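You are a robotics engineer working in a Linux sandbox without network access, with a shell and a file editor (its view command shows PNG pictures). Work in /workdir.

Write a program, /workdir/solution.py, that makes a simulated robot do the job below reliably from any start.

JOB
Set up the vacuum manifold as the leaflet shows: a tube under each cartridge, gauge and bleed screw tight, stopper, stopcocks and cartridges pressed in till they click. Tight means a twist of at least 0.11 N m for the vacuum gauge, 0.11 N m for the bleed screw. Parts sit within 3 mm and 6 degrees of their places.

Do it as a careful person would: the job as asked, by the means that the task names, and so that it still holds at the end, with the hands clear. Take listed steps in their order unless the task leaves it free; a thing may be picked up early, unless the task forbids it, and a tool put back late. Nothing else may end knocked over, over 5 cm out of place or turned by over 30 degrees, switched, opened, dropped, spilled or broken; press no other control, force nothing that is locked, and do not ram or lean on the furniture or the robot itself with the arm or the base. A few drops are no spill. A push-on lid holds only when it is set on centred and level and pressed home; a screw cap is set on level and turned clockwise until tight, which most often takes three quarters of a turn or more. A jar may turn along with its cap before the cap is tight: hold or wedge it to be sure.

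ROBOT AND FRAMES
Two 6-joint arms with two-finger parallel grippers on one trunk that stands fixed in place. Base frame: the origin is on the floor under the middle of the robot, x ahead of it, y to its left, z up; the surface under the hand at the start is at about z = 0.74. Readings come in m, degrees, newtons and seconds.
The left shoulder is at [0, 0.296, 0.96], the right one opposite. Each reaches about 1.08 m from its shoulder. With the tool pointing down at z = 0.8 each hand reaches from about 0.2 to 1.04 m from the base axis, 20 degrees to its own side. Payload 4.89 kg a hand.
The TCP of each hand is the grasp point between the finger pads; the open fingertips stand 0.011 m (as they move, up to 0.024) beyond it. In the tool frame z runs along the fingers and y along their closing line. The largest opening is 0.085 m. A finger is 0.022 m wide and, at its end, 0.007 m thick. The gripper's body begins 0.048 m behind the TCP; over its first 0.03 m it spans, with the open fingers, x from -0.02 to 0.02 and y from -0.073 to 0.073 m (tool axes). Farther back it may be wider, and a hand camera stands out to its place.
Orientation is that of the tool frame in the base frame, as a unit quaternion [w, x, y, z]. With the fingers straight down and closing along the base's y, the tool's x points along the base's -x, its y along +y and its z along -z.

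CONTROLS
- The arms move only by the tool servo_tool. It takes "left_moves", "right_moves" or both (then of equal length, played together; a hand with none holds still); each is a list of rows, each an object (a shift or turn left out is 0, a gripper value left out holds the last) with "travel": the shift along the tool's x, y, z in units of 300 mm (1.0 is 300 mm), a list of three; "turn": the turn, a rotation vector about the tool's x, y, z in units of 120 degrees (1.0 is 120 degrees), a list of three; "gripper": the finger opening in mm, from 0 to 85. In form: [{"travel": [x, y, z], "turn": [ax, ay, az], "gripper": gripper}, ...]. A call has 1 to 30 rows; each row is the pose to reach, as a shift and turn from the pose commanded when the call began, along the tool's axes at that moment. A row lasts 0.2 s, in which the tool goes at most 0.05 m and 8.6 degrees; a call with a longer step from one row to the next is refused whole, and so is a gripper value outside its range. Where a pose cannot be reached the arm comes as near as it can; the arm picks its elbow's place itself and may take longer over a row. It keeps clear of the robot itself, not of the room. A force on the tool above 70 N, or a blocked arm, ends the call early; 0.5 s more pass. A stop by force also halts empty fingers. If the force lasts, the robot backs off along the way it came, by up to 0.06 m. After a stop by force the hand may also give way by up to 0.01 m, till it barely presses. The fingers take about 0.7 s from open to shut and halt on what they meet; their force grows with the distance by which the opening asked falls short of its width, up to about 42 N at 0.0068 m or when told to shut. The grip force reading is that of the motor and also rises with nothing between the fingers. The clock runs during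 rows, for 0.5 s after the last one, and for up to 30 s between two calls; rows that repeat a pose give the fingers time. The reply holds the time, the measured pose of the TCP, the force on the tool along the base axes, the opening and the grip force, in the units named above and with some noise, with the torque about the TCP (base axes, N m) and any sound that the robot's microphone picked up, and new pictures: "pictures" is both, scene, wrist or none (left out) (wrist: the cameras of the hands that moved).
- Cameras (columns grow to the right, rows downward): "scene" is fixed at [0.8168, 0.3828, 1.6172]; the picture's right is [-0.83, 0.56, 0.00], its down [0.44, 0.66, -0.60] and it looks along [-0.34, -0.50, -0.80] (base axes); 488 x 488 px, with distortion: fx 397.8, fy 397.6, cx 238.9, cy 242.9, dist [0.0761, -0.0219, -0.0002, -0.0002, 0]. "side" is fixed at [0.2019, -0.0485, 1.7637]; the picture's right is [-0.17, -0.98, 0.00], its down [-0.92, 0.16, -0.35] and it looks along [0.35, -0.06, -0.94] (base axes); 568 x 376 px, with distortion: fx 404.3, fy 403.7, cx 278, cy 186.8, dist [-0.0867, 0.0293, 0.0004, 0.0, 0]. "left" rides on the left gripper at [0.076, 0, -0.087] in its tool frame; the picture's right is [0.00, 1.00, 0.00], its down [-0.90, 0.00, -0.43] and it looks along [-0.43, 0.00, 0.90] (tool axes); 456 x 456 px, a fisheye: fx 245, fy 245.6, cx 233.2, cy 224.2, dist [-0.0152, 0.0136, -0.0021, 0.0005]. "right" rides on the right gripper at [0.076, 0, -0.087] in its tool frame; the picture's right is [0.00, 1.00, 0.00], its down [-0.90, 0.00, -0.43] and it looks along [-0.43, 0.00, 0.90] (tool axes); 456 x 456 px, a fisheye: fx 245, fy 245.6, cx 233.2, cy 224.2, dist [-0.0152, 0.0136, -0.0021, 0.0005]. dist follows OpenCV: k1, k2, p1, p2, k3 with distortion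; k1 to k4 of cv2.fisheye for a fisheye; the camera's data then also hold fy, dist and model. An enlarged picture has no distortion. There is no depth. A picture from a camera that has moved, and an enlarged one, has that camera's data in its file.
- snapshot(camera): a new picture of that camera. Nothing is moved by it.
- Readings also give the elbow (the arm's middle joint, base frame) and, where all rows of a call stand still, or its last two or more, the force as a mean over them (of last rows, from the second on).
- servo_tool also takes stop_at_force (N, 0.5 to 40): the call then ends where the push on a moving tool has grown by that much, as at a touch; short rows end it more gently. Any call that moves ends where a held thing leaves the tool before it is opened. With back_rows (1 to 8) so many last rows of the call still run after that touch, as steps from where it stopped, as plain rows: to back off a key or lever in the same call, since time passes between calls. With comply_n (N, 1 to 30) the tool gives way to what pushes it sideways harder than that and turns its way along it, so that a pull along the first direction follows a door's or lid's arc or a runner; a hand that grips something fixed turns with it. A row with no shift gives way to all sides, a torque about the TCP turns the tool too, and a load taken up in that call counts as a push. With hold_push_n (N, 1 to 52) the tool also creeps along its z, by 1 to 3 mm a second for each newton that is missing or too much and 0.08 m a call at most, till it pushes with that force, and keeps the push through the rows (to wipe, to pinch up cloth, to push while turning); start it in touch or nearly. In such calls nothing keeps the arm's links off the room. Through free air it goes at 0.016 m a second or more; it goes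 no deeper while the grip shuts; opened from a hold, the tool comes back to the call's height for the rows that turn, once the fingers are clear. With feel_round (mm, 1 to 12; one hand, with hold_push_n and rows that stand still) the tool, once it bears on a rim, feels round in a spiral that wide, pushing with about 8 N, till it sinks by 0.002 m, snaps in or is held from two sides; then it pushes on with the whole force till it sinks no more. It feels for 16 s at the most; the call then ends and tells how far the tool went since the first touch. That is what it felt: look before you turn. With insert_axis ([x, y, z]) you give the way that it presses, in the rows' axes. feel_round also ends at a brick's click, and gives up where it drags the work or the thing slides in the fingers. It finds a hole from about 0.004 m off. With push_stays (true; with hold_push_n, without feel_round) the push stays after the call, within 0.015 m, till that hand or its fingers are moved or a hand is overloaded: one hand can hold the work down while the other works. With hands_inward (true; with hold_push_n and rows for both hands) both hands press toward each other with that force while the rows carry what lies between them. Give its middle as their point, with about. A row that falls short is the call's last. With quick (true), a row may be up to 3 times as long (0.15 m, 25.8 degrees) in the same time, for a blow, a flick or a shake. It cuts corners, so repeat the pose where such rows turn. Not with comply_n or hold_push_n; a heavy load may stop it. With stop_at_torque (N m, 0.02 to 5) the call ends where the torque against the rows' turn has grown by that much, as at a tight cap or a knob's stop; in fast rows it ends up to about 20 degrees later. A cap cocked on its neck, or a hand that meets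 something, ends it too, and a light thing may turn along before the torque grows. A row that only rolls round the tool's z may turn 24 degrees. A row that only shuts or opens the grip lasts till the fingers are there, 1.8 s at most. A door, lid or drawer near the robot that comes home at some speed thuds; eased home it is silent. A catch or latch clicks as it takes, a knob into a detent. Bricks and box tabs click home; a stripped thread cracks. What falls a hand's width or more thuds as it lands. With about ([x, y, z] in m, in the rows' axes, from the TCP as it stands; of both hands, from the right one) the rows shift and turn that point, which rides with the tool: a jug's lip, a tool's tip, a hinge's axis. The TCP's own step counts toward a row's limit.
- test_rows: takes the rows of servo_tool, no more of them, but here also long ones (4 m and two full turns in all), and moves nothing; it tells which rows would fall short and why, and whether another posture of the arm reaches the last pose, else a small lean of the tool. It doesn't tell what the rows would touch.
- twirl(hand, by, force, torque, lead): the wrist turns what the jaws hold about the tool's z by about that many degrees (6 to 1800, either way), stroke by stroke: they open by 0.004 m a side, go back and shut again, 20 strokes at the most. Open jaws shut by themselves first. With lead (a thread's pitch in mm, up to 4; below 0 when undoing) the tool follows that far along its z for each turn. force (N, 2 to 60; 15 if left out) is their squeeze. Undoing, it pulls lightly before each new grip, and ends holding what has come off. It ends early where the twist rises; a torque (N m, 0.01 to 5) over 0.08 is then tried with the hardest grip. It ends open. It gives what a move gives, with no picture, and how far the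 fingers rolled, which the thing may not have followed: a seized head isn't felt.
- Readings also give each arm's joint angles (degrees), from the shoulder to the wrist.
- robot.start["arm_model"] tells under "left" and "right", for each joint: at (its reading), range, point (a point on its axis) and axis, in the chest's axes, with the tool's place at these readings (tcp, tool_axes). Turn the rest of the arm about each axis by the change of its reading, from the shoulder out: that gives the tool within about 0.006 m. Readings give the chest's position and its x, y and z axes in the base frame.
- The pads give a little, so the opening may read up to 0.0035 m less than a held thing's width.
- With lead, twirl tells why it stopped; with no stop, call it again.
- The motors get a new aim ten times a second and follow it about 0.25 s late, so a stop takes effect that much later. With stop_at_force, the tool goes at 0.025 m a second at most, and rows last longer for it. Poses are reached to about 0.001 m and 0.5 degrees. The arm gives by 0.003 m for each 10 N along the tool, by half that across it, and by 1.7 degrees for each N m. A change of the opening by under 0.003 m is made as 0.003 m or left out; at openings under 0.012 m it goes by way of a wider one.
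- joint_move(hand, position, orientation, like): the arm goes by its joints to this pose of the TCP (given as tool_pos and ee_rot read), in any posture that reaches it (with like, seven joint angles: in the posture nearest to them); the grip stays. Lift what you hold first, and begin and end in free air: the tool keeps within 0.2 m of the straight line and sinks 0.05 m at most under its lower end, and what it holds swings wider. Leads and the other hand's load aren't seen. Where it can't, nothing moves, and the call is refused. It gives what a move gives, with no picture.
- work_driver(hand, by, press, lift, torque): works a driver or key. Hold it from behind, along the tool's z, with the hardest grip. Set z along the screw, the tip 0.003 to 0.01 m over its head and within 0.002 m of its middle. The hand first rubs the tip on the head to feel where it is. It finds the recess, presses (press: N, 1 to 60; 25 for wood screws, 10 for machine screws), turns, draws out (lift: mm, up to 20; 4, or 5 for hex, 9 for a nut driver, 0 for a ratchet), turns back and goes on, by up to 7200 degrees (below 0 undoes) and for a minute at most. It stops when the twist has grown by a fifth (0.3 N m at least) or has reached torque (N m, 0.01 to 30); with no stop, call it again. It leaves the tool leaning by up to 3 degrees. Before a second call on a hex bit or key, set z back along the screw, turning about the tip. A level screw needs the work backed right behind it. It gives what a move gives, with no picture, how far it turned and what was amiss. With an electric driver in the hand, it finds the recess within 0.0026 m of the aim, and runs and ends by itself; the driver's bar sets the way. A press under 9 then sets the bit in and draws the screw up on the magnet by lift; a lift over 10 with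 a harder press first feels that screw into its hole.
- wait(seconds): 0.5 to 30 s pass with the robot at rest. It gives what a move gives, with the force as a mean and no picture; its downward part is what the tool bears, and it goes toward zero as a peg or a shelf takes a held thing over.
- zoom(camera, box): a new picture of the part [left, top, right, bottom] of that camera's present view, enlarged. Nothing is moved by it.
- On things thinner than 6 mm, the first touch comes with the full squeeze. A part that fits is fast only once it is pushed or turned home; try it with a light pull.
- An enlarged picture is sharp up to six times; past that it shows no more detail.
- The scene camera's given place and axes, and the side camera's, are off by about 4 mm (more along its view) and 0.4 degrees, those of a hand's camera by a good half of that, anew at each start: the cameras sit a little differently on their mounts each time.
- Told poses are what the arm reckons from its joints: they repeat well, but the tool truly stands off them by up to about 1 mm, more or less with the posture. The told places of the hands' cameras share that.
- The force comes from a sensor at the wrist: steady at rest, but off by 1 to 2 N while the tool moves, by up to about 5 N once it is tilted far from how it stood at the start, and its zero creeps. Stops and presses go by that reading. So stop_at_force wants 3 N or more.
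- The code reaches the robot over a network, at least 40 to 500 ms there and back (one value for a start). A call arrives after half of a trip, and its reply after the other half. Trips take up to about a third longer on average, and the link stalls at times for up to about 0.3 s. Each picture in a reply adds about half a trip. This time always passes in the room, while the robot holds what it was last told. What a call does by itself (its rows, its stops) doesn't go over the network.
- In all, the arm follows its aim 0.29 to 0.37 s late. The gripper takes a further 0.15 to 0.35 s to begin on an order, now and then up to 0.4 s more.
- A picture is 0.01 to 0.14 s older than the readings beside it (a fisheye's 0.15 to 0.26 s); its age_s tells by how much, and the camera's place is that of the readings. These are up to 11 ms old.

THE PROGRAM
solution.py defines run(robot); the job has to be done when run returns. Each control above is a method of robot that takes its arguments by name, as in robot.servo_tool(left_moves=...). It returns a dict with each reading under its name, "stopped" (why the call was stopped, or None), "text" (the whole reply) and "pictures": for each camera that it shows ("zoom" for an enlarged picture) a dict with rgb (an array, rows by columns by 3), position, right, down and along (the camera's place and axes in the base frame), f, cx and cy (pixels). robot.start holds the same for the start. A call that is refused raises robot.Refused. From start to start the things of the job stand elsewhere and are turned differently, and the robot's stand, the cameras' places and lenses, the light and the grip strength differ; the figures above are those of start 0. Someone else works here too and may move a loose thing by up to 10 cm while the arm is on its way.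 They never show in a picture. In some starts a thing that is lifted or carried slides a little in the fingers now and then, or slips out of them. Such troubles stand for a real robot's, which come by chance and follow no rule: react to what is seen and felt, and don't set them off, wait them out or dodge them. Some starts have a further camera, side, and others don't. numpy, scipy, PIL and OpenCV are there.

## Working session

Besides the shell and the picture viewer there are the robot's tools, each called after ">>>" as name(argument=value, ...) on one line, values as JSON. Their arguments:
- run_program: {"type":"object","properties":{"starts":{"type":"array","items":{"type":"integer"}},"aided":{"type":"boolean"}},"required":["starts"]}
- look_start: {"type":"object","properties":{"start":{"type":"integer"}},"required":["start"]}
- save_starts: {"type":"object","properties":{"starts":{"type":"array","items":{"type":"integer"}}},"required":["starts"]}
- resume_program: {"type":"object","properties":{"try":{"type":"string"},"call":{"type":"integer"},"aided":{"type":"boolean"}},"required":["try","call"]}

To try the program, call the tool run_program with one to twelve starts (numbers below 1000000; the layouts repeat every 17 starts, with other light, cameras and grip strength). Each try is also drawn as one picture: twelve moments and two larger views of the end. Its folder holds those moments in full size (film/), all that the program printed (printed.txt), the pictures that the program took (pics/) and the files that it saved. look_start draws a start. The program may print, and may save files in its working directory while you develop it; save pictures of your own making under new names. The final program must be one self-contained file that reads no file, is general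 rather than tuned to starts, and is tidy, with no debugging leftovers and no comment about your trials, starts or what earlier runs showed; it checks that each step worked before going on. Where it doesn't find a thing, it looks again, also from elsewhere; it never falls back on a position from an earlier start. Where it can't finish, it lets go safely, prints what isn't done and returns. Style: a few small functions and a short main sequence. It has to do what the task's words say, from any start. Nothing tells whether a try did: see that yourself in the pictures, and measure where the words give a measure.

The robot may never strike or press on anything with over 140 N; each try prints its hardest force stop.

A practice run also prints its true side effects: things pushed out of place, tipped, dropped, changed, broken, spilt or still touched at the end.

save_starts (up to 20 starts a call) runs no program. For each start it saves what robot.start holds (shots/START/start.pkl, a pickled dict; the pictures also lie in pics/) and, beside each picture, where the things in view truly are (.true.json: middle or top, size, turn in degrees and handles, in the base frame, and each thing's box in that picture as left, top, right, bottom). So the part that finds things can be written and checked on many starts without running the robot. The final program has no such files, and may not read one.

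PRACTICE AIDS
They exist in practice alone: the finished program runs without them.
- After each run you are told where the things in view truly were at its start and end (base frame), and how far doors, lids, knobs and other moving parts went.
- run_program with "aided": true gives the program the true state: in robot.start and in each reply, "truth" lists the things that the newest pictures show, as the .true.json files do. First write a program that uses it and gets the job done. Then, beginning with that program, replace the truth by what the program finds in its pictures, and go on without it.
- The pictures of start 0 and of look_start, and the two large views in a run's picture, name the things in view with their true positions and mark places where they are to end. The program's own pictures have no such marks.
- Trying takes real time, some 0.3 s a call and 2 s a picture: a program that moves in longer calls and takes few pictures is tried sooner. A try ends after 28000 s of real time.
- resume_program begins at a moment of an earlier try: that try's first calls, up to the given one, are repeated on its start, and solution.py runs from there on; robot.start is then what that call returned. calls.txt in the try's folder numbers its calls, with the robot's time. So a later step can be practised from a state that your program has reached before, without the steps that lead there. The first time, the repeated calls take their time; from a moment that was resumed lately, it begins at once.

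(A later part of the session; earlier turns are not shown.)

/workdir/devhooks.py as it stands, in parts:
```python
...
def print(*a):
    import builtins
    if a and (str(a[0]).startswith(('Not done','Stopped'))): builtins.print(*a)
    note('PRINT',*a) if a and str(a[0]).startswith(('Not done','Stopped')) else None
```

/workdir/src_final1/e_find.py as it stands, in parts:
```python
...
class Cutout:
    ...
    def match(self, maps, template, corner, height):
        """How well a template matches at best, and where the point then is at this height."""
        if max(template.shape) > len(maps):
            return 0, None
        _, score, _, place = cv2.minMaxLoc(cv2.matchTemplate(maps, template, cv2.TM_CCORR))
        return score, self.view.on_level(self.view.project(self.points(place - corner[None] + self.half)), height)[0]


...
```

```bash
cd /workdir && grep -H "^## pressed top" runs/0[23]*_start*/log.txt | cut -c6-120; echo; python3 - <<'EOF'
import glob,re,collections
C=collections.Counter()
for f in sorted(glob.glob('/workdir/runs/03[0-3]_start*/log.txt')):
    for l in open(f):
        m=re.match(r'## pressed (?:\w+ )?(cartridge|stopcock|stopper) (\d+) (\S+) True',l)
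        if m: C[m[1],m[2]]+=1
print(C)
EOF
grep -n "^## touch red cartridge 8.15" runs/033_start85/log.txt | head -1; awk '/^## held red cartridge/{p=1} p&&n++<40' runs/033_start85/log.txt | cut -c1-175
```

```text
023_start0/log.txt:## pressed top green cartridge -4.67 False
023_start2/log.txt:## pressed top red cartridge -4.89 False
023_start3/log.txt:## pressed top blue cartridge -4.63 False
028_start11/log.txt:## pressed top red cartridge -4.93 False
028_start11/log.txt:## pressed top yellow cartridge 0.95 False
028_start14/log.txt:## pressed top green cartridge 9.64 False
028_start15/log.txt:## pressed top purple stopcock -4.58 False
028_start15/log.txt:## pressed top blue cartridge 10.44 False
028_start19/log.txt:## pressed top red cartridge -5.21 False
028_start20/log.txt:## pressed top green cartridge 9.85 False
028_start20/log.txt:## pressed top blue cartridge -5.21 False
029_start24/log.txt:## pressed top stopper 3.01 False
029_start24/log.txt:## pressed top stopper 3.01 False
029_start24/log.txt:## pressed top stopper 3.11 False
029_start24/log.txt:## pressed top stopper 3.01 False
029_start24/log.txt:## pressed top stopper 2.91 False
029_start24/log.txt:## pressed top stopper 2.91 False
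029_start24/log.txt:## pressed top stopper 2.91 False
029_start24/log.txt:## pressed top stopper 2.81 False
029_start24/log.txt:## pressed top stopper 2.81 False
029_start24/log.txt:## pressed top stopper 3.01 False
029_start24/log.txt:## pressed top stopper 3.11 False
029_start24/log.txt:## pressed top stopper 2.61 False
031_start29/log.txt:## pressed top blue cartridge -5.27 False
031_start42/log.txt:## pressed top stopper -0.16 True
031_start43/log.txt:## pressed top stopper -5.15 False
031_start54/log.txt:## pressed top stopper -3.32 False
032_start58/log.txt:## pressed top yellow stopcock -0.18 True
033_start71/log.txt:## pressed top yellow cartridge -5.15 False
033_start85/log.txt:## pressed top red cartridge -4.91 False

Counter({('cartridge', '18'): 212, ('stopcock', '18'): 209, ('stopper', '26'): 38, ('stopper', '18'): 2, ('cartridge', '26'): 2, ('stopcock', '26'): 1})
716:## touch red cartridge 8.15
## held red cartridge 0.46 0.46 d[0.4 -0.0 -0.3 | -0.0 -0.7 0.0] gap 15.50
465 1212.0s r servo moves=3 -> (614.2 36.9 951.8 yaw -105.9 tilt 135.0) gap 15.5 F[-0.4 -0.8  0.9] T[ 0.   -0.03  0.03]  
466 1214.3s r servo moves=15 stop_at_force=6 -> (614.0 36.7 946.9 yaw -105.7 tilt 134.7) gap 15.5 F[-1.  -1.2  1.8] T[ 0.06 -0.07 -0.01] stopped in row 8 (right hand): the for
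## touch red cartridge 8.15
467 1216.6s r servo moves=8 hold_push_n=18 insert_axis=[0.7111784785143086, 0.014701735932666438, 0.7028577599049746] -> (614.0 36.3 946.7 yaw -105.5 tilt 134.3) gap 15.5 F[-1
## pressed red cartridge 18 7.95 False
468 1218.6s r servo moves=6 -> (613.4 35.8 951.3 yaw -106.4 tilt 135.6) gap 15.5 F[-0.8 -1.   0.6] T[ 0.07 -0.07 -0.01]  
469 1220.7s r servo moves=14 stop_at_force=6 -> (613.5 35.8 947.0 yaw -106.2 tilt 135.5) gap 15.5 F[-0.4 -0.7  2.2] T[ 0.06 -0.04  0.02] stopped in row 8 (right hand): the for
## touch red cartridge 8.25
470 1223.1s r servo moves=8 hold_push_n=18 insert_axis=[0.7007640127382159, 0.0059767933882973745, 0.7133681212332288] -> (613.4 35.7 946.8 yaw -105.6 tilt 135.1) gap 15.5 F[-
## pressed red cartridge 18 8.05 False
471 1225.1s r servo moves=6 -> (613.4 39.4 951.9 yaw -105.9 tilt 135.8) gap 15.5 F[-1.4 -1.4  0.6] T[ 0.12 -0.13 -0.08]  
472 1227.1s r servo moves=14 stop_at_force=6 -> (613.1 39.2 946.8 yaw -105.9 tilt 135.7) gap 15.5 F[-0.7 -0.4  2.3] T[ 0.07 -0.12 -0.05] stopped in row 7 (right hand): the for
## touch red cartridge 8.05
473 1229.5s r servo moves=8 hold_push_n=18 insert_axis=[0.6985065855360082, 0.010150660752444252, 0.7155316303624295] -> (613.3 39.3 946.5 yaw -105.6 tilt 135.1) gap 15.5 F[-2
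## pressed red cartridge 18 7.75 False
474 1231.5s r servo moves=6 -> (615.3 37.0 952.3 yaw -105.9 tilt 135.8) gap 15.5 F[-0.9 -1.2  0.4] T[ 0.09 -0.08 -0.03]  
475 1233.5s r servo moves=14 stop_at_force=6 -> (615.1 36.9 946.9 yaw -105.8 tilt 135.6) gap 15.5 F[-1.3 -1.2  2.1] T[ 0.06 -0.11 -0.07] stopped in row 7 (right hand): the for
## touch red cartridge 8.15
476 1235.9s r servo moves=8 hold_push_n=18 insert_axis=[0.6999847947694007, 0.01171603031442825, 0.714061637203198] -> (615.0 37.1 946.6 yaw -105.5 tilt 134.8) gap 15.5 F[-3.3
## pressed red cartridge 18 7.85 False
477 1237.9s r servo moves=6 -> (611.8 37.2 951.8 yaw -106.5 tilt 135.7) gap 15.5 F[-1.  -0.9  1. ] T[ 0.01 -0.09 -0.04]  
478 1240.0s r servo moves=14 stop_at_force=6 -> (611.9 37.2 946.9 yaw -106.4 tilt 135.5) gap 15.5 F[-0.9 -0.7  2.1] T[ 0.02 -0.05 -0.01] stopped in row 8 (right hand): the for
## touch red cartridge 8.15
479 1242.4s r servo moves=8 hold_push_n=18 insert_axis=[0.7006624822174247, 0.004916094256153136, 0.7134759407507598] -> (611.4 37.5 946.6 yaw -105.5 tilt 134.7) gap 15.5 F[-2
## pressed red cartridge 18 7.85 False
480 1244.3s r servo moves=6 -> (615.3 34.9 951.5 yaw -106.2 tilt 136.1) gap 15.5 F[-0.5 -1.   1. ] T[ 0.02 -0.01  0.  ]  
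481 1247.6s r servo moves=14 stop_at_force=6 -> (614.7 34.8 938.5 yaw -106.1 tilt 135.8) gap 15.5 F[-1.1 -1.1  2.3] T[-0.02 -0.04 -0.01] stopped in row 13 (right hand): the fo
## touch red cartridge -0.25
482 1250.0s r servo moves=8 hold_push_n=18 insert_axis=[0.6976125862732457, 0.010581185560569972, 0.7163970393470973] -> (614.6 34.3 938.2 yaw -105.8 tilt 135.1) gap 15.5 F[-3
## pressed red cartridge 18 -0.55 False
483 1252.3s r servo moves=8 hold_push_n=18 insert_axis=[0.7054809797530113, 0.011920348308616824, 0.7086285998341673] -> (614.6 34.2 938.2 yaw -105.6 tilt 134.8) gap 15.5 F[-1
## pressed red cartridge 18 -0.55 False
484 1254.7s r servo moves=8 hold_push_n=26 insert_axis=[0.7098091417675522, 0.014210933424475214, 0.7042506880610171] -> (614.6 33.9 938.0 yaw -105.4 tilt 134.4) gap 15.5 F[-2
## pressed red cartridge 26 -0.75 False
485 1256.7s r servo moves=2 -> (614.8 34.1 938.2 yaw -105.4 tilt 134.4) gap 27.3 F[-1.  -0.8  1.4] T[-0.03 -0.08 -0.04]  heard: thud
486 1258.9s r servo moves=7 -> (601.4 -8.5 972.3 yaw -106.5 tilt 135.9) gap 27.3 F[-1.1 -0.3  1. ] T[-0.04 -0.09 -0.07]  
487 1261.4s r servo moves=9 -> (620.0 52.6 990.6 yaw -106.1 tilt 179.7) gap 0.0 F[-0.6 -0.5  0.1] T[ 0.09 -0.11  0.  ]  
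488 1265.6s r servo moves=17 stop_at_force=5 -> (620.3 52.9 969.5 yaw -106.3 tilt 179.7) gap 0.0 F[-1.  -0.8  0.4] T[ 0.12 -0.15  0.02]  
## touch None -4.91
```

```bash
cd /workdir && cmp solution.py v/final1.py && echo same && wc -l solution.py && ls src && diff -r src src_final1 && echo srcsame
```

```text
same
1935 solution.py
a_geom.py
b_arm.py
c_see.py
d_models.py
e_find.py
f_bench.py
g_plan.py
h_work.py
z_main.py
srcsame
```

```bash
cd /workdir && sed -n 1,420p solution.py
```

```text
"""Sets up the vacuum manifold: rack, tubes, lid, gauge, bleed screw, stopper, stopcocks, cartridges.

Lengths are in mm, angles in degrees, poses are 4 x 4 matrices in the base frame. Everything is
found with the hand cameras. A part that lies on its side is picked up by one hand and passed to
the other, which takes it from its top end and puts it in.
"""
import functools
import itertools
from collections import namedtuple

import cv2
import numpy as np
from scipy import fft, ndimage
from scipy.spatial.transform import Rotation

X, Y, Z = np.eye(3)
inv = np.linalg.inv
norm = np.linalg.norm


class Trouble(Exception):
    """A step did not work."""


# ---------------------------------------------------------------- poses and solids

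def pose(rotation=np.eye(3), position=(0, 0, 0)):
    result = np.eye(4)
    result[:3, :3], result[:3, 3] = rotation, position
    return result


def shift(x=0, y=0, z=0):
    return pose(position=(x, y, z))


def turn(axis, degrees):
    return pose(Rotation.from_rotvec(np.multiply(axis, degrees), degrees=True).as_matrix())


def flat(x, y, z, yaw):
    return shift(x, y, z) @ turn(Z, yaw)


def yaw_of(frame):
    return np.degrees(np.arctan2(frame[1, 0], frame[0, 0]))


def spin_of(frame):
    return Rotation.from_matrix(frame[:3, :3]).as_rotvec(degrees=True)


def angle_between(a, b):
    return np.degrees(np.arccos(np.clip((np.sum(a[:3, :3] * b[:3, :3]) - 1) / 2, -1, 1)))


def apply(frame, points):
    return np.asarray(points, float) @ np.swapaxes(frame[..., :3, :3], -1, -2) + frame[..., None, :3, 3]


def spot(frame, x=0, y=0, z=0):
    return frame[:3, :3] @ (x, y, z) + frame[:3, 3]


def unit(vectors):
    return vectors / np.maximum(norm(vectors, axis=-1, keepdims=True), 1e-9)


def tilt_of(frame):
    return np.degrees(np.arccos(np.clip(frame[2, 2], -1, 1)))


def apart(a, b):
    return norm(a[:3, 3] - b[:3, 3])


def between(a, b, share):
    """The pose this share of the way from a to b."""
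    change = inv(a) @ b
    return a @ shift(*change[:3, 3] * share) @ turn(spin_of(change), share)


def frame_along(z, x_hint, position=(0, 0, 0)):
    """The pose with this z axis whose x axis is nearest to the hint."""
    z = unit(np.asarray(z, float))
    y = unit(np.cross(z, np.add(x_hint, (1e-6, 2e-6, 0))))
    return pose(np.column_stack([np.cross(y, z), y, z]), position)


DOWN = turn(Y, 180)


class Solid:
    """A box, or a cylinder along its z, given by its middle and half sizes."""

    def __init__(self, frame, half, is_round=False):
        self.frame, self.half, self.is_round = frame, np.array(half, float), is_round

    def at(self, frame):
        return Solid(frame @ self.frame, self.half, self.is_round)

    def points(self):
        return apply(self.frame, surface(tuple(self.half), self.is_round))

    def distance(self, points):
        local = np.abs((points - self.frame[:3, 3]) @ self.frame[:3, :3])
        if self.is_round:
            over = np.stack([np.hypot(local[..., 0], local[..., 1]), local[..., 2]], -1) - self.half[1:]
        else:
            over = local - self.half
        return norm(np.maximum(over, 0), axis=-1) + np.minimum(over.max(-1), 0)

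    def hides(self, points, eye):
        """Which of the points lie behind the solid, seen from the eye."""
        start, way = (points - self.frame[:3, 3]) @ self.frame[:3, :3], (eye - points) @ self.frame[:3, :3] + 1e-9
        half = self.half - 0.25
        enter, leave = np.sort([(-half - start) / way, (half - start) / way], axis=0)
        if self.is_round:
            square, cross, radial = ((a * b)[:, :2].sum(1) for a, b in ((way, way), (start, way), (start, start)))
            root = np.sqrt(np.maximum(cross ** 2 - square * (radial - half[0] ** 2), 0))
            enter[:, 0], leave[:, 0] = (-cross - root) / square, (-cross + root) / square
        return np.maximum(enter.max(1), 1.5 / norm(way, axis=1)) < np.minimum(leave.min(1), 1)


@functools.cache
def surface(half, is_round):
    """Points spread over a cylinder's side or along a box's edges."""
    x, y, z = (np.linspace(-h, h, int(np.clip(h // 5, 1, 4)) * 2 + 1) for h in half)
    if is_round:
        ring = np.radians(np.arange(0, 360, 30))
        return np.array([(half[0] * np.cos(a), half[0] * np.sin(a), h) for a in ring for h in z])
    return np.array([p for p in itertools.product(x, y, z) if np.isclose(np.abs(p), half).sum() > 1])


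def box(x, y, z):
    spans = np.array([x, y, z], float)
    return Solid(shift(*spans.mean(1)), np.abs(spans[:, 1] - spans[:, 0]) / 2)


def cylinder(radius, low, high, x=0):
    return Solid(shift(x, 0, (low + high) / 2), (radius, radius, (high - low) / 2), True)


def placed(solids, frame):
    return [solid.at(frame) for solid in solids]


def skin(solids):
    return np.vstack([solid.points for solid in solids])


def clearance(points, solids, radii=0, reach=70):
    """The least distance from points (or balls) to the solids, up to reach."""
    points = np.asarray(points)
    cloud = points.reshape(-1, 3)
    low, high = cloud.min(0), cloud.max(0)
    least = reach
    for solid in solids:
        if solid.distance((low + high) / 2) - norm(high - low) / 2 - np.max(radii) < least:
            least = min(least, (solid.distance(points) - radii).min())
    return least


# ---------------------------------------------------------------- the arms

UPPER_ARM, FOREARM, SIDESTEP, WRIST, TOOL = 425, 392, 134, 100, 242
JOINT_RANGE = np.array([(-110, 110), (-60, 100), (14, 148), (-40, 235), (22, 158), (-170, 170)])
GIVE = 0.52
CAMERA = shift(76, 0, -87) @ turn(Y, -25.5) @ turn(Z, 90)


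def fingertip(gap):
    """How far the fingertips stand beyond the TCP at this opening."""
    return np.sqrt(57.15 ** 2 - (gap / 2 - 5.5) ** 2) - 32.9


@functools.cache
def gripper(gap):
    """The gripper's solids in the tool frame; the two pads come first."""
    tip, y = fingertip(gap), gap / 2
    fingers = [((-11, 11), (y, y + 6.8), (tip - 37, tip)),
               ((-8, 8), (y + 6.8, y + 13), (tip - 37, tip - 6)),
               ((-20, 20), (y + 1, y + 16), (tip - 62, tip - 37)),
               ((-14, 14), (y + 16, y / 2 + 45), (-58, tip - 44)),
               ((-20, 20), (0, 66 + gap / 12), (-97, -58))]
    return ([box(x, np.multiply(side, ys), z) for x, ys, z in fingers for side in (1, -1)]
            + [box((-20, 20), (-25, 25), (-58, -46)), cylinder(40, -200, -97),
               box((-55, -31), (-20, 20), (-116, -78)), box((36, 97), (-17, 17), (-120, -83))])


def gripper_room(tool, gap, solids):
    """The clearance of the empty gripper at this pose."""
    parts = gripper(round(gap, 1))
    near = [solid for solid in solids if solid.half.max() < 40 and solid.distance(tool[:3, 3]) < 70]
    least = clearance(apply(tool, skin(parts)), solids)
    return min(least, clearance(apply(inv(tool), skin(near)), parts)) if near and least > 0 else least


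class Chain:
    """The kinematics of one arm, elbow up. side is 1 for the right arm and -1 for the left."""

    def __init__(self, side, base):
        self.side, self.base = side, np.array(base, float)

    def joints(self, tool):
        """The joint angles for a tool pose; out of range where it is too near or too far."""
        axis = tool[:3, 2]
        wrist = tool[:3, 3] - TOOL * axis - self.base
        radius = max(np.hypot(wrist[0], wrist[1]), SIDESTEP)
        swing = np.arctan2(wrist[1], wrist[0]) - self.side * np.arcsin(SIDESTEP / radius)
        out = np.array([np.cos(swing), np.sin(swing), 0])
        lean = np.arctan2(axis @ out, axis[2]) - np.pi / 2
        link = np.sin(lean) * out + np.cos(lean) * Z
        ahead, up = (wrist - WRIST * link) @ out, (wrist - WRIST * link)[2]
        cosine = (ahead ** 2 + up ** 2 - UPPER_ARM ** 2 - FOREARM ** 2) / (2 * UPPER_ARM * FOREARM)
        elbow = np.arccos(np.clip(cosine, -1, 1)) * (radius > SIDESTEP + 60)
        lift = np.arctan2(ahead, up) - np.arctan2(FOREARM * np.sin(elbow), UPPER_ARM + FOREARM * cosine)
        return np.degrees([
            self.side * swing, lift, elbow, (lift + elbow - lean + np.pi) % (2 * np.pi) - np.pi / 2,
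            np.arccos(np.clip(self.side * axis @ np.cross(Z, out), -1, 1)),
            np.arctan2(self.side * tool[:3, 1] @ link, -tool[:3, 0] @ link)])

    def reaches(self, tool):
        angles = self.joints(tool)
        return bool(np.all((angles > JOINT_RANGE[:, 0]) & (angles < JOINT_RANGE[:, 1])))

    def shape(self, angles):
        """The tool pose at these joint angles, and the arm as balls (middles and radii)."""
        swing, lift, elbow, pitch, bend, roll = np.radians(angles)
        out = np.array([np.cos(swing), self.side * np.sin(swing), 0])
        inward = self.side * np.cross(Z, out)
        lean = lift + elbow - pitch + np.pi / 2
        upper, fore, link, square = (np.sin(a) * out + np.cos(a) * Z
                                     for a in (lift, lift + elbow, lean, lean + np.pi / 2))
        axis = np.cos(bend) * inward + np.sin(bend) * square
        x = -np.cos(roll) * link - self.side * np.sin(roll) * np.cross(axis, link)
        knee = self.base + UPPER_ARM * upper
        end = knee + FOREARM * fore
        wrist = end + SIDESTEP * inward + WRIST * link
        rods = [(self.base + 138 * inward, knee + 138 * inward, 6, 60),
                (knee + 25 * inward, knee + 150 * inward, 3, 60),
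                (knee + 7 * inward, end + 7 * inward, 8, 42),
                (end - 13 * inward, end + 127 * inward, 4, 42),
                (end + SIDESTEP * inward - 15 * link, wrist + 10 * link, 3, 42),
                (wrist - 20 * axis, wrist + 60 * axis, 3, 42)]
        middles = np.vstack([np.linspace(a, b, count) for a, b, count, _ in rods])
        radii = np.concatenate([np.full(count, radius) for _, _, count, radius in rods])
        return pose(np.column_stack([x, np.cross(axis, x), axis]), wrist + TOOL * axis), middles, radii


class Hand:
    """One arm with its gripper and camera. What slips from it is noted in lost."""

    def __init__(self, robot, name, lost):
        self.robot, self.name, self.lost, self.heard = robot, name, lost, ""
        base = np.add(robot.start["chest position"], robot.start["arm_model"][name]["point"][0]) * 1000
        self.chain = Chain(1 if name == "right" else -1, base)
        self.lens = robot.start["pictures"][name]
        self.eye = CAMERA[:3, 3]
        self.park = shift(400, -340 * self.chain.side, 1200) @ DOWN
        self.thing = self.grasp = self.held = self.tries = self.other = None
        self.read(robot.start)
        self.aim = self.tool

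    @property
    def load(self):
        return placed(self.thing.solids, self.held) if self.thing else []

    def read(self, reply):
        w, x, y, z = reply[self.name + "_ee_rot"]
        self.tool = pose(Rotation.from_quat([x, y, z, w]).as_matrix(),
                         np.multiply(reply[self.name + "_tool_pos"], 1000))
        self.gap = reply[self.name + "_finger_gap"] * 1000

    def ask(self, control, **arguments):
        try:
            return getattr(self.robot, control)(**arguments)
        except self.robot.Refused as refusal:
            raise Trouble(f"a call for the {self.name} arm was refused: {refusal}") from refusal

    def call(self, control, **arguments):
        """Moves the arm by a control, takes the readings and checks that nothing held is lost."""
        reply = self.ask(control, **arguments)
        self.read(reply)
        self.other.read(reply)
        self.aim, self.heard = self.tool, self.heard + reply["text"]
        for hand in (self, self.other):
            if hand.thing and hand.gap < 0.3:
                thing, hand.thing = hand.thing, None
                self.lost[thing] = hand.tool @ hand.held
                raise Trouble(f"the {thing.name} slipped from the fingers")
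        return reply

    def servo(self, tools, gap=None, **options):
        """Sends the tool through these poses, one a row. Rows count from the aim, the pose last commanded."""
        rows = [{"travel": (step[:3, 3] / 300).tolist(), "turn": (spin_of(step) / 120).tolist()}
                | ({} if gap is None else {"gripper": float(np.clip(gap, 0, 85))}) for step in inv(self.aim) @ tools]
        reply = self.call("servo_tool", **{self.name + "_moves": rows}, **options)
        if not reply["stopped"] and "hold_push_n" not in options and apart(tools[-1], self.tool) < 5:
            self.aim = between(tools[-1], self.tool, 0.2)
        return reply

    def line(self, goal, step=25, rest=2, **options):
        """Moves straight to the goal and rests there for some rows."""
        count = int(min(30 - rest, max(apart(self.aim, goal) / step, angle_between(self.aim, goal) / 7) + 1))
        return self.servo([between(self.aim, goal, (k + 1) / count) for k in range(count)] + [goal] * rest, **options)

    def stay(self, rows, **options):
        return self.servo([self.aim] * rows, **options)

    def press(self, force, **options):
        """Pushes straight down with this force, which leaves the aim deeper than the tool."""
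        self.stay(8, hold_push_n=force, insert_axis=(-self.aim[2, :3]).tolist(), **options)
        self.aim = shift(z=-GIVE * force) @ self.tool

    def grip(self, gap):
        self.stay(2, gap=gap)
        return self.gap

    def body(self, tool):
        """The arm's links, its gripper and its load as solids, with the tool at this pose."""
        _, middles, radii = self.chain.shape(self.chain.joints(tool))
        links = [Solid(shift(*middle), (radius + 15,) * 3, True) for middle, radius in zip(middles, radii)]
        return links + placed(gripper(round(self.gap)) + self.load, tool)

    def arm_fits(self, tool, solids):
        """Whether the arm reaches this pose with its links well clear of the solids."""
        if not self.chain.reaches(tool):
            return False
        _, middles, radii = self.chain.shape(self.chain.joints(tool))
        return clearance(middles, solids, radii) > 12

    def room_along(self, path, solids, gap):
        """The least clearance of the arm, gripper and load over a list of joint angles."""
        tools, middles, radii = map(np.array, zip(*map(self.chain.shape, path)))
        points = apply(tools, skin(gripper(round(gap)) + self.load))
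        own = norm(points[:, ::7, None] - middles[:, None, :17], axis=-1) - radii[:, None, :17]
        return min(clearance(points, solids), clearance(middles, solids, radii), own.min() - 10)

    def route(self, goal, solids, gap):
        """Joint angles in short steps that lead to the goal clear of the solids, or None."""
        start, end = self.chain.joints(self.aim), self.chain.joints(goal)
        at_start, at_end = self.room_along([start], solids, gap), self.room_along([end], solids, gap)
        best, most = None, min(4, at_start - 1, at_end - 1)
        for stops in self.detours(goal) if at_end > 0 else ():
            if all(map(self.chain.reaches, stops)):
                corners = [start, *map(self.chain.joints, stops), end]
                path = np.vstack([self.steps(a, b) for a, b in zip(corners, corners[1:])])
                room = self.room_along(path, solids, gap)
                if room >= most:
                    best, most = path, room
                if room >= min(20, at_start - 1, at_end - 1):
                    break
        return best

    def detours(self, goal):
        yield []
        top = max(self.tool[2, 3], goal[2, 3])
        for height in (top, top + 50, top + 110):
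            over = [shift(z=height - end[2, 3]) @ end for end in (self.tool, goal)]
            yield from ([over[0]], [over[1]], over)
        level = [frame_along(-Z, end[:3, 0], end[:3, 3] + 50 * Z) for end in (self.tool, goal)]
        yield from ([level[0]], [level[1]], level, [level[0], shift(z=25) @ goal])
        park = self.park
        yield from ([park], [park, over[1]], [over[0], park], [over[0], park, over[1]], [level[0], park])
        chance = np.random.default_rng(0)
        for _ in range(150):
            yield [shift(*chance.uniform((-150, -100, 0), (30, 100, 200))) @ end for end in (self.tool, goal)]

    def steps(self, start, end):
        tools = [self.chain.shape(angles)[0] for angles in np.linspace(start, end, 9)]
        count = 8 * max(max(norm(a[:3, 3] - b[:3, 3]) / 44, angle_between(a, b) / 7.6)
                        for a, b in zip(tools, tools[1:]))
        return np.linspace(start, end, int(count) + 2)[1:]

    def travel(self, goal, solids, gap=None):
        """Moves through free air to the goal, round the solids and the other arm."""
        solids = solids + self.other.body(self.other.tool)
        path = self.route(goal, solids, self.gap if gap is None else gap) if self.chain.reaches(goal) else None
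        if path is None:
            raise Trouble(f"the {self.name} arm has no free way")
        tools = [self.chain.shape(angles)[0] for angles in path] + [goal] * 2
        for piece in np.array_split(tools, -(-len(tools) // 24)):
            if self.servo(piece, gap)["stopped"]:
                raise Trouble(f"the {self.name} arm was stopped on its way")
        if norm(self.tool[:3, 3] - goal[:3, 3]) > 10:
            raise Trouble(f"the {self.name} arm fell short")

    def look(self, point, width):
        """An enlarged picture that spans about this width around a point."""
        local = spot(inv(self.tool @ CAMERA), *point)
        off_axis = np.arctan2(norm(local[:2]), local[2])
        middle = (self.lens["cx"], self.lens["cy"]) + self.lens["f"] * off_axis * unit(local[:2])
        half = max(38, self.lens["f"] * np.arctan(width / 2 / norm(local)))
        middle = np.clip(middle, half, np.array(self.lens["rgb"].shape[1::-1]) - half)
        corners = [int(round(v)) for v in (*(middle - half), *(middle + half))]
        return View(self.ask("zoom", camera=self.name, box=corners)["pictures"]["zoom"], self, norm(local))


# ---------------------------------------------------------------- pictures and edge fitting

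HUES = {"red": 0, "yellow": 45, "green": 135, "blue": 222, "purple": 272}


class View:
    """An enlarged picture with the place of its camera."""

    def __init__(self, picture, hand, distance):
        axes = np.column_stack([picture[name] for name in ("right", "down", "along")])
        self.eye = spot(hand.tool, *hand.eye)
        self.frame = pose(Rotation.from_matrix(axes).as_matrix(), self.eye)
        self.hand, self.distance = hand, distance
        self.hand_solids = placed(gripper(round(hand.gap)), hand.tool)[:10]
        self.focal, self.middle = picture["f"], np.array([picture["cx"], picture["cy"]])
        self.rgb = cv2.GaussianBlur(picture["rgb"].astype(np.float32), (0, 0), 0.8)
        self.size = np.array(self.rgb.shape[1::-1])

    def project(self, points):
        local = (points - self.eye) @ self.frame[:3, :3]
```

```bash
cd /workdir && cat src/h_work.py
```

```text
# ---------------------------------------------------------------- measuring from close by

def glance(hand, thing, frame):
    width = thing.length + 50 if isinstance(thing, Part) else 150
    return [hand.look(spot(frame, *point), width) for point in thing.glances]


def look_twice(hand, thing, frame, solids):
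    """Pictures of a thing from where the hand is and, for a small part, from beside that too."""
    views = glance(hand, thing, frame)
    for aside in ((0, 50), (0, -50), (0, 30), (0, -30), (-40, 0), (30, 0)) if isinstance(thing, Part) else ():
        second = hand.aim @ shift(*aside, -15)
        if hand.arm_fits(second, solids) and gripper_room(second, hand.gap, solids) > 8:
            hand.line(second)
            return views + glance(hand, thing, frame)
    return views


def along_row(frame):
    """A large thing's pose and those one hole further either way, in which it looks much the same."""
    return [frame @ shift(x) for x in (0, -28, 28)]


def guesses(view, thing, frame):
    """Yields lists of poses to fit a loose thing from, the likely ones first; each has a slack and a bonus."""
    if isinstance(thing, Fixture):
        askew = [(frame, ANY_WAY, 0)] if tilt_of(frame) > 0.1 else []
        yield [(guess, UPRIGHT, 0.05) for guess in along_row(frame)] + askew
    elif thing in TUBES and tilt_of(frame) < 10:
        yield [(frame, (3, 3, 1, 1, 1, 0), 0)]
    else:
        lowest = lowest_of(thing, frame)
        _, fresh = sight_part(view, thing, view.on_level(view.project(middle_of(thing, frame)), lowest)[0])
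        fresh = frame if fresh is None else fresh
        yield [(guess, *leeway) for guess in (frame, fresh) for leeway in ((ANY_WAY, 0), (UPRIGHT, 0.03))]
        pixel, level = view.project(middle_of(thing, fresh)), TABLE if lowest < TABLE + 8 else lowest
        resting = [spin @ shift(*-thing.middle) for spin, at_rest in attitudes(thing) if at_rest]
        yield [(shift(z=STEM[2]) @ frame, ANY_WAY, 0)] + [
            (shift(*view.on_level(pixel, level - lowest_of(thing, rest))[0]) @ rest, RESTING, 0)
            for rest in resting]


def credit(views, thing, frame, score, hiders):
    """The score of a fit, less where it puts a tube on a coloured thing, or a fitting out of sight or in the table."""
    if thing in TUBES:
        axis = apply(frame, np.outer(range(5, 75, 5), Z))[None]
        return score * (1 - np.mean([view.sample(sum(view.paints[hue] for hue in HUES), axis) for view in views]))
    if thing not in FITTINGS:
        return score
    seen = np.concatenate([view.sees(apply(frame, thing.edges(view, frame)[:, :3]), hiders) for view in views])
    return score * min(1, seen.mean() / 0.7) - 0.04 * max(0, TABLE - 1.2 - lowest_of(thing, frame))


def measure(bench, hand, thing):
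    """Measures a loose thing from close by. If it is not there, it is forgotten."""
    views = look_twice(hand, thing, bench.at[thing], bench.solids())
    hiders = bench.hiders(other for other in (PLATE, STAND, RACK, LID) if isinstance(thing, Part))
    fits = []
    for tries in guesses(views[0], thing, bench.at[thing]):
        for guess, slack, bonus in tries:
            frame, score = fit(views, thing, guess, slack, hiders=hiders, axes=shift(*middle_of(thing, guess)))
            fits.append((frame, credit(views, thing, frame, score, hiders), bonus))
        frame, score, _ = max(fits, key=lambda item: item[1] + item[2])
        if score > thing.sure + 0.07:
            break
    note('measure', thing.name, float(score), len(fits), brief(frame), 'was', brief(bench.at[thing]))  # DEV
    show(views, thing, frame)  # DEV
    if score < thing.sure:
        bench.forget(thing, max(0.05, 0.3 - 0.6 * score))
        raise Trouble(f"the {thing.name} is not where it was")
    bench.at[thing] = frame


def fit_held(views, hand, slack, hiders=(), lead=0.07):
    """Fits what a hand holds, which may have slid, spun or swung about the pads. Gives the score.

    The slack counts along the closing line, across that and along the thing's z. A pose beyond
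    the slack needs a score that is better by the lead.
    """
    thing, frame = hand.thing, hand.tool @ hand.held
    pivot = spot(hand.tool, z=fingertip(hand.gap) - 8)
    if isinstance(thing, Part):
        pivot = spot(frame, z=np.clip(spot(inv(frame), *pivot)[2], 4, thing.length - 4))
    axes = frame_along(frame[:3, 2], hand.tool[:3, 1], pivot)
    fits = [fit(views, thing, frame, slack, (2.5, 1.5, 0.8, 0.5), hiders, axes)]
    spins, wider = (0, -18, 18) if thing in STOPCOCKS else (0,), np.maximum(slack, (0, 0, 4, 12, 1, 1))
    for swing, slide, spin in itertools.product(range(-36, 37, 12), (0, -4, 4, -9), spins):
        moved = axes @ turn(X, swing) @ flat(0, 0, slide, spin)
        rival, score = fit(views, thing, moved @ inv(axes) @ frame, wider, hiders=hiders, axes=moved)
        fits.append((rival, score - lead - 0.002 * angle_between(rival, frame)))
    best, score = max(fits, key=lambda item: item[1])
    note('held' if hand is views[0].hand else 'offered', thing.name, float(fits[0][1]), float(score), delta(axes, frame, best), 'gap', float(hand.gap))  # DEV
    show(views, thing, best)  # DEV
    if score > 0.33:
        hand.held = inv(hand.tool) @ best
        if tilt_of(inv(frame) @ best) > 9:
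            raise Trouble(f"the {thing.name} has swung in the fingers")
    return score


def measure_carrier(bench, hand, carrier):
    """Measures the tank, rack or lid from where the hand is, and finds it anew if it has been moved."""
    frame, model = bench.at[carrier], TANK_NEAR if carrier is TANK else carrier
    views = glance(hand, carrier, frame)
    hiders = placed(hand.load, hand.tool) + bench.hiders(thing for thing in bench.seated if isinstance(thing, Part))

    def fitted(guess):
        return fit(views, model, guess, (9, 9, 0.7, 0, 0, 20), (6, 4, 2.5, 1.5, 0.8, 0.5), hiders)

    nearby = itertools.product((0, 3, -3), (0, 1, -1)) if carrier is TANK else [(0, 0)]
    frame, score = max((fitted(frame @ flat(0, y, 0, yaw)) for y, yaw in nearby), key=lambda item: item[1])
    rival = max(fitted(guess)[1] for guess in along_row(frame)[1:])
    note('carrier', carrier.name, float(score), brief(frame), delta(frame, bench.at[carrier], frame), 'rival', float(rival))  # DEV
    show(views, carrier, frame)  # DEV
    if score < max(model.sure, rival - 0.05):
        find_fixtures(bench, [LID if carrier is LID else TANK], frame[:3, 3], near=True)
        raise Trouble(f"the {carrier.name} is not where it was")
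    bench.update(carrier, frame)


# ---------------------------------------------------------------- taking, passing and laying down

def approach(bench, hand, hover, grasp):
    """Takes a hand to where a grasp sets out. If it does not get there, the grasp counts as missed."""
    try:
        bench.go(hand, hover, grasp.opening + 10)
    except Trouble:
        bench.misses.append(hover @ shift(z=HOVER))
        raise


def close_on(bench, hand, thing, frame, grasp):
    """Brings the open fingers round a thing and shuts them."""
    goal = frame @ grasp.pose
    hand.line(goal @ shift(z=-HOVER), gap=grasp.opening)
    hand.line(goal @ shift(z=-8), step=5, rest=0, stop_at_force=8)
    if apart(hand.tool, goal) < 11:
        hand.line(goal, step=2, stop_at_force=6)
    if apart(hand.tool, goal) < 2.5 and max(grasp.width - 4, 0.3) < hand.grip(0) < grasp.width + 2.5:
        hand.thing, hand.grasp, hand.held, hand.tries = thing, grasp, inv(hand.tool) @ frame, 0
        return
    bench.misses.append(goal)
    hand.grip(grasp.opening)
    hand.line(goal @ shift(z=-HOVER))
    raise Trouble(f"the fingers did not close on the {thing.name}")


def let_go(hand):
    hand.thing = None
    hand.grip(hand.grasp.opening)
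    hand.line(hand.aim @ shift(z=-65), step=14)


def push(bench, thing, hand, tool, move):
    """Shoves a thing along the table with the shut fingertips."""
    bench.shoves.append(middle_of(thing, bench.at[thing]) + move)
    bench.go(hand, tool @ shift(z=-HOVER), 0)
    if not hand.line(tool, step=3, stop_at_force=5)["stopped"]:
        hand.line(shift(*move * 1.1) @ tool, step=4, stop_at_force=36 if thing is TANK else 7)
    bench.update(thing, shift(*(hand.tool - tool)[:2, 3]) @ bench.at[thing])
    hand.line(hand.aim @ shift(z=-HOVER), step=10)
    bench.misses.clear()


def make_room(bench, part):
    """Frees a part that is hemmed in. Gives what to take next: a loose neighbour, the part after a push, or None."""
    if neighbour := choose_neighbour(bench, part):
        return neighbour
    if plan := choose_push(bench, part):
        push(bench, part, *plan)
        bench.lost[part] = bench.at.pop(part)
        find(bench, part)
    elif plan := choose_tank_push(bench, part):
        push(bench, TANK, *plan)
    return part if plan else None


def take(bench, thing):
    """Finds a thing, measures it from where the fingers set out and grips it or what is in its way. Gives the hand."""
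    if thing not in bench.at or thing in FITTINGS and bench.misses_near(thing):
        find(bench, thing)
    looker = looked = None
    for count in range(8):
        hand, grasp = choose_grasp(bench, thing)
        hemmed_in = (not hand or bench.misses_near(thing) > 2) and looker and isinstance(thing, Part)
        if hemmed_in and (freed := make_room(bench, thing)):
            thing, looker = freed, None
        elif not hand and looker:
            break
        elif not hand:
            looker = bench.face(middle_of(thing, bench.at[thing]), -Z, 170 if isinstance(thing, Part) else 230)
            if not looker:
                bench.forget(thing, 0.2)
                break
            looked = looker.tool
            measure(bench, looker, thing)
        else:
            hover = bench.at[thing] @ grasp.pose @ shift(z=-HOVER)
            there = hand is looker and apart(hover, looked) < 15 and angle_between(hover, looked) < 20
            if not there:
                approach(bench, hand, hover, grasp)
            if there or hand is looker and count > 3:
                close_on(bench, hand, thing, bench.at[thing], grasp)
                del bench.at[thing]
                bench.in_stand = [tube for tube in bench.in_stand if tube is not thing]
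                return hand
            measure(bench, hand, thing)
            looker, looked = hand, hover
    raise Trouble(f"no grasp reaches the {thing.name}")


def lift(hand):
    hand.line(shift(z=45 if hand.thing in TUBES else 14) @ hand.aim, step=6, rest=0)
    hand.line(hand.aim @ shift(z=-HOVER), step=15)


def hand_over(bench, giver):
    """Passes a part to the other hand, which takes it from its top end. Gives that hand."""
    part, taker = giver.thing, giver.other
    plan = meeting(bench, giver, part, giver.held, giver.grasp.width, 0.1)
    if not plan:
        set_down(bench, giver)
        raise Trouble(f"the {part.name} can't be passed as it is held")
    grasp, frame = plan
    if apart(giver.tool @ giver.held, frame) > 3:
        bench.go(giver, frame @ inv(giver.held))
    taker.travel(frame @ grasp.pose @ shift(z=-max(HOVER, part.length - 15)), bench.solids(), grasp.opening + 10)
    fingers = placed(gripper(round(giver.gap)), giver.tool)
    views = look_twice(taker, part, frame, bench.solids() + fingers)
    if fit_held(views, giver, (3, 3, 3, 2.5, 0.8, 12 * bool(part.fin)), fingers) < part.sure - 0.08:
        raise Trouble(f"the {part.name} is not seen in the other hand")
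    close_on(bench, taker, part, giver.tool @ giver.held, grasp)
    let_go(giver)
    return taker


def set_down(bench, hand):
    """Lays what the hand holds on a free part of the table, if it can be where both hands reach well."""
    thing, solids = hand.thing, bench.solids()
    now, points = hand.tool @ hand.held, skin(thing.solids)
    lying = isinstance(thing, Part) and abs(now[2, 2]) < 0.9
    axis = now[:3, 2] * (1, 1, 0) if lying else Z * (1 if isinstance(thing, Fixture) else now[2, 2])
    level = frame_along(axis, now[:3, 0]) @ shift(*-thing.middle)
    level = shift(z=TABLE - lowest_of(thing, level)) @ level
    places = [bench.at[PLATE][:3, 3] * (1, 1, 0) + (x, y, 0) for x in range(-250, 150, 40) for y in range(0, 500, 40)]
    places.sort(key=lambda place: abs(place[1] + 40) + abs(place[0] - 470) / 2)
    for margin, place, yaw in itertools.product((45, 20, 8), places, (0, 45, -45, 90, -90, 135, -135)):
        frame = shift(*place) @ turn(Z, yaw) @ level
        goal = frame @ inv(hand.held)
        if (clearance(apply(frame, points), solids[1:]) > margin and hand.arm_fits(goal, solids)
                and gripper_room(goal, hand.grasp.opening, solids[1:]) > margin / 2):
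            bench.go(hand, shift(z=40) @ goal)
            hand.line(shift(z=-3) @ goal, step=2, stop_at_force=4)
            bench.at[thing] = frame
            return let_go(hand)
    raise Trouble(f"there is no room to lay the {thing.name} down")


# ---------------------------------------------------------------- seating

PROBES = [(0, 0), (2, 0), (-2, 0), (0, 2), (0, -2), (2, 2), (-2, -2), (2, -2), (-2, 2)]


def carry_to_seat(bench, hand):
    """Carries a thing over its seat and measures both. Gives the tool's pose with the thing seated."""
    thing, carrier, up = hand.thing, hand.thing.seat.carrier, shift(z=hand.thing.seat.rise)
    goal = placement(bench, hand, thing, hand.held, hand.grasp.opening)
    if goal is None:
        set_down(bench, hand)
        raise Trouble(f"the {thing.name} can't be seated as it is held")
    yaw = inv(bench.seat_of(thing)) @ goal @ hand.held
    if carrier is TANK:
        eye = spot(inv(bench.at[TANK]) @ up @ goal @ CAMERA)
        bench.go(hand, shift(*bench.at[TANK][:3, 1] * ((-76 if thing is RACK else -160) - eye[1]) + 15 * Z) @ up @ goal)
        measure_carrier(bench, hand, carrier)
        hand.line(up @ bench.seat_of(thing) @ yaw @ inv(hand.held))
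    else:
        bench.go(hand, up @ goal)
        measure_carrier(bench, hand, carrier)
    slack = (0.3, 0.2 if isinstance(thing, Part) else 1, 3, 0.3, 0.5, 10 if thing in STOPCOCKS else 0.5)
    score = fit_held(glance(hand, thing, hand.tool @ hand.held), hand, slack, lead=0.2 if thing is STOPPER else 0.08)
    if isinstance(thing, Fixture) and score < thing.sure:
        set_down(bench, hand)
        raise Trouble(f"the {thing.name} hangs askew in the fingers")
    goal = bench.seat_of(thing) @ yaw @ inv(hand.held)
    hand.line(shift(z=-7) @ up @ goal)
    return goal


def nearest_seat(bench, thing, frame):
    seats = [bench.seat_of(thing) @ turn(Z, yaw) for yaw in thing.seat.yaws]
    seat = min(seats, key=lambda seat: angle_between(seat, frame))
    return seat @ turn(Z, yaw_of(inv(seat) @ frame)) if thing.seat.yaws is ROUND else seat


def goal_in_place(bench, hand):
    """The tool's pose with its part seated if that already stands in its hole, else None."""
    frame = hand.tool @ hand.held
    seat = nearest_seat(bench, hand.thing, frame)
    aside, above = norm((frame - seat)[:2, 3]), (frame - seat)[2, 3]
    depth = 14 if hand.thing in SCREWS else 7
    if isinstance(hand.thing, Part) and aside < 5 and abs(above) < depth and tilt_of(frame) < 10:
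        return shift(*(frame - seat)[:2, 3]) @ seat @ inv(hand.held)
    return None


def height_over(hand, goal):
    return hand.tool[2, 3] - goal[2, 3]


def touch(hand, goal, force=5):
    """Lowers what a hand holds toward the goal till it touches. Gives its height over the goal."""
    if height_over(hand, goal) > 30:
        hand.line(shift(z=8) @ goal, step=5, rest=0, stop_at_force=6)
    if height_over(hand, goal) < 30:
        hand.line(shift(z=-5) @ goal, step=1.5, stop_at_force=force)
    note('touch', hand.thing and hand.thing.name, float(height_over(hand, goal)))  # DEV
    return height_over(hand, goal)


def give_up(hand, goal):
    hand.line(shift(z=hand.thing.seat.rise - height_over(hand, goal)) @ hand.tool, step=8)
    raise Trouble(f"the {hand.thing.name} caught on its way in")


def probe(bench, hand, goal, enters):
    """Tries whether a thing enters at the goal; where it meets a rim, it tries beside. Gives the goal as found."""
    axes = bench.at[hand.thing.seat.carrier][:3, :2]
    for count, aside in enumerate(PROBES):
        tried = shift(*axes @ aside) @ goal
        if count:
            over = shift(z=height_over(hand, goal) + 4) @ tried
            hand.servo([shift(z=4) @ hand.tool] * 3 + [over] * 3)
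        if enters(hand, tried):
            return tried
    return give_up(hand, goal)


def drops_in(hand, goal):
    """Whether a thing goes down to the goal without levering the fingers apart."""
    return touch(hand, goal) < 4.5 and hand.gap < hand.grasp.width + 1.1


def sinks_in(hand, goal):
    """Whether a stem finds its hole at the goal, where it sinks under a push."""
    height = touch(hand, goal, 6)
    if height < 12:
        hand.press(18)
        note('pressed', hand.thing.name, 18, float(height_over(hand, goal)), "snap" in hand.heard)  # DEV
    return "snap" in hand.heard or height_over(hand, goal) < max(4, min(height - 1.5, 6.5))


def feel_in(hand, goal, enough):
    """Lowers a stem or thread into the lid; if that stays over this height, it feels round. Gives its height."""
    if enough < touch(hand, goal) < 13:
        hand.press(10, feel_round=4)
        note('felt', hand.thing.name, float(height_over(hand, goal)), delta(goal, goal, hand.tool))  # DEV
    return height_over(hand, goal)


def nose_in(bench, hand, goal):
    """Feeds the rack through the tank's mouth: the far end first, swung from side to side till it is in."""
    near = spot(inv(hand.held))[0]
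    side = np.sign(near)

    def dipped(height, back=0, swing=0):
        return (goal @ hand.held @ shift(near + side * back, 0, RIM - 9 + height) @ turn(Z, swing)
                @ turn(Y, -3.5 * side) @ shift(-near) @ inv(hand.held))

    hand.line(dipped(20, 3.5), rest=1)
    hand.servo([dipped(max(20 - 1.5 * row, 5), 3.5, 1.2 * np.sin(row * np.pi / 5)) for row in range(1, 31)])
    hand.line(dipped(5))
    goal = probe(bench, hand, dipped(-10), drops_in) @ inv(dipped(-10)) @ goal
    hand.line(shift(z=RIM - 32) @ goal, step=3, rest=1)
    return goal


def release(bench, hand, goal):
    bench.at[hand.thing] = goal @ hand.held
    let_go(hand)


def check_seated(bench, hand, thing):
    """Looks how a thing sits after the hand has let it go."""
    views = glance(hand, thing, bench.at[thing])
    slack = (4, 4, 2, 2, 2, 4) if isinstance(thing, Fixture) else (1, 1, 1, 0.5, 0.5, 10)
    frame, score = fit(views, thing, bench.at[thing], slack)
    seat = nearest_seat(bench, thing, frame)
    note('seated', thing.name, float(score), delta(seat, seat, frame))  # DEV
    show(views, thing, frame)  # DEV
    bench.at[thing] = frame
    askew = angle_between(frame, seat) > 3 or thing is LID and tilt_of(frame) > 0.9
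    if score < thing.sure - 0.1 or apart(frame, seat) > 7 or askew:
        raise Trouble(f"the {thing.name} does not sit right")


def set_in(bench, hand, goal):
    """Stands a tube in its hole."""
    release(bench, hand, probe(bench, hand, goal, drops_in))


def lay_in(bench, hand, goal):
    """Lays the rack into the tank or the lid onto it, and presses it down."""
    thing = hand.thing
    goal = probe(bench, hand, nose_in(bench, hand, goal) if thing is RACK else goal, drops_in)
    hand.press(20 if thing is LID else 8)
    release(bench, hand, goal)
    check_seated(bench, hand, thing)
    frame = bench.at[thing]
    bench.at[thing] = flat(*frame[:3, 3], yaw_of(frame) + 180 * (frame[:3, 0] @ bench.at[TANK][:3, 0] < 0))


def screw_in(bench, hand, goal):
    """Sets a thread into its boss and turns it till it is tight."""
    part = hand.thing
    if feel_in(hand, goal, 7.8) > 11:
        give_up(hand, goal)
    bench.at[part], hand.thing = hand.tool @ hand.held, None
    if tilt_of(hand.tool) < 175:
        hand.grip(hand.grasp.opening)
        hand.line(upright_over(part, bench.at[part], hand.tool), step=5, stop_at_force=6)
    replies = (hand.call("twirl", hand=hand.name, by=1440, force=25, torque=TIGHT, lead=1.5) for _ in range(4))
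    ending = next((reply["stopped"] for reply in replies if reply["stopped"]), "")
    note('twirled', part.name, ending[:50], float(height_over(hand, goal)))  # DEV
    let_go(hand)
    if "rose to the torque" not in ending:
        raise Trouble(f"the {part.name} is not tight")
    bench.at[part] = bench.seat_of(part)
    check_seated(bench, hand, part)


def press_top(hand, part, frame):
    """Presses a part that stands in its hole down with the shut fingertips."""
    home = frame_along(-Z, hand.tool[:3, 0], spot(frame, z=part.length + fingertip(0)))
    hand.line(shift(z=16) @ home, gap=0)
    height = touch(hand, home)
    if -4 < height < 8:
        hand.press(35)
        height = height_over(hand, home)
    note('pressed top', part.name, float(height), "snap" in hand.heard)  # DEV
    hand.line(shift(z=50) @ home, step=10)
    if not -4 < height < 2:
        raise Trouble(f"the {part.name} did not click")


def click_in(bench, hand, goal):
    """Feeds a stem into its port and presses till it clicks: by the grip or, if that slides, on its top."""
    part, hand.heard = hand.thing, ""
    if part in CARTRIDGES:
        goal = probe(bench, hand, goal, sinks_in)
    elif feel_in(hand, goal, 4) > 5.5:
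        give_up(hand, goal)
    for force in (18, 26):
        if "snap" not in hand.heard:
            hand.press(force)
            note('pressed', part.name, force, float(height_over(hand, goal)), "snap" in hand.heard)  # DEV
    release(bench, hand, goal)
    if "snap" not in hand.heard or "pop" in hand.heard:
        press_top(hand, part, bench.at[part])
    check_seated(bench, hand, part)


def install(bench, thing, fasten):
    """Gets one thing from wherever it is into its seat, or to where it can be taken better."""
    hand, goal = next((hand for hand in bench.hands if hand.thing), None), None
    if not hand:
        hand = take(bench, thing)
        goal = goal_in_place(bench, hand) if hand.thing is thing else None
        if goal is None:
            lift(hand)
        else:
            hand.line(shift(z=height_over(hand, goal)) @ goal)
    hand.tries += 1
    if goal is None:
        if hand.thing is not thing or hand.grasp.use == "shift" or hand.tries > 3:
            set_down(bench, hand)
            return
        hand = hand_over(bench, hand) if hand.grasp.use == "pass" else hand
        goal = carry_to_seat(bench, hand)
    fasten(bench, hand, goal)
    bench.seated.append(thing)
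    if isinstance(thing, Part):
        bench.at[thing] = bench.seat_of(thing)
```

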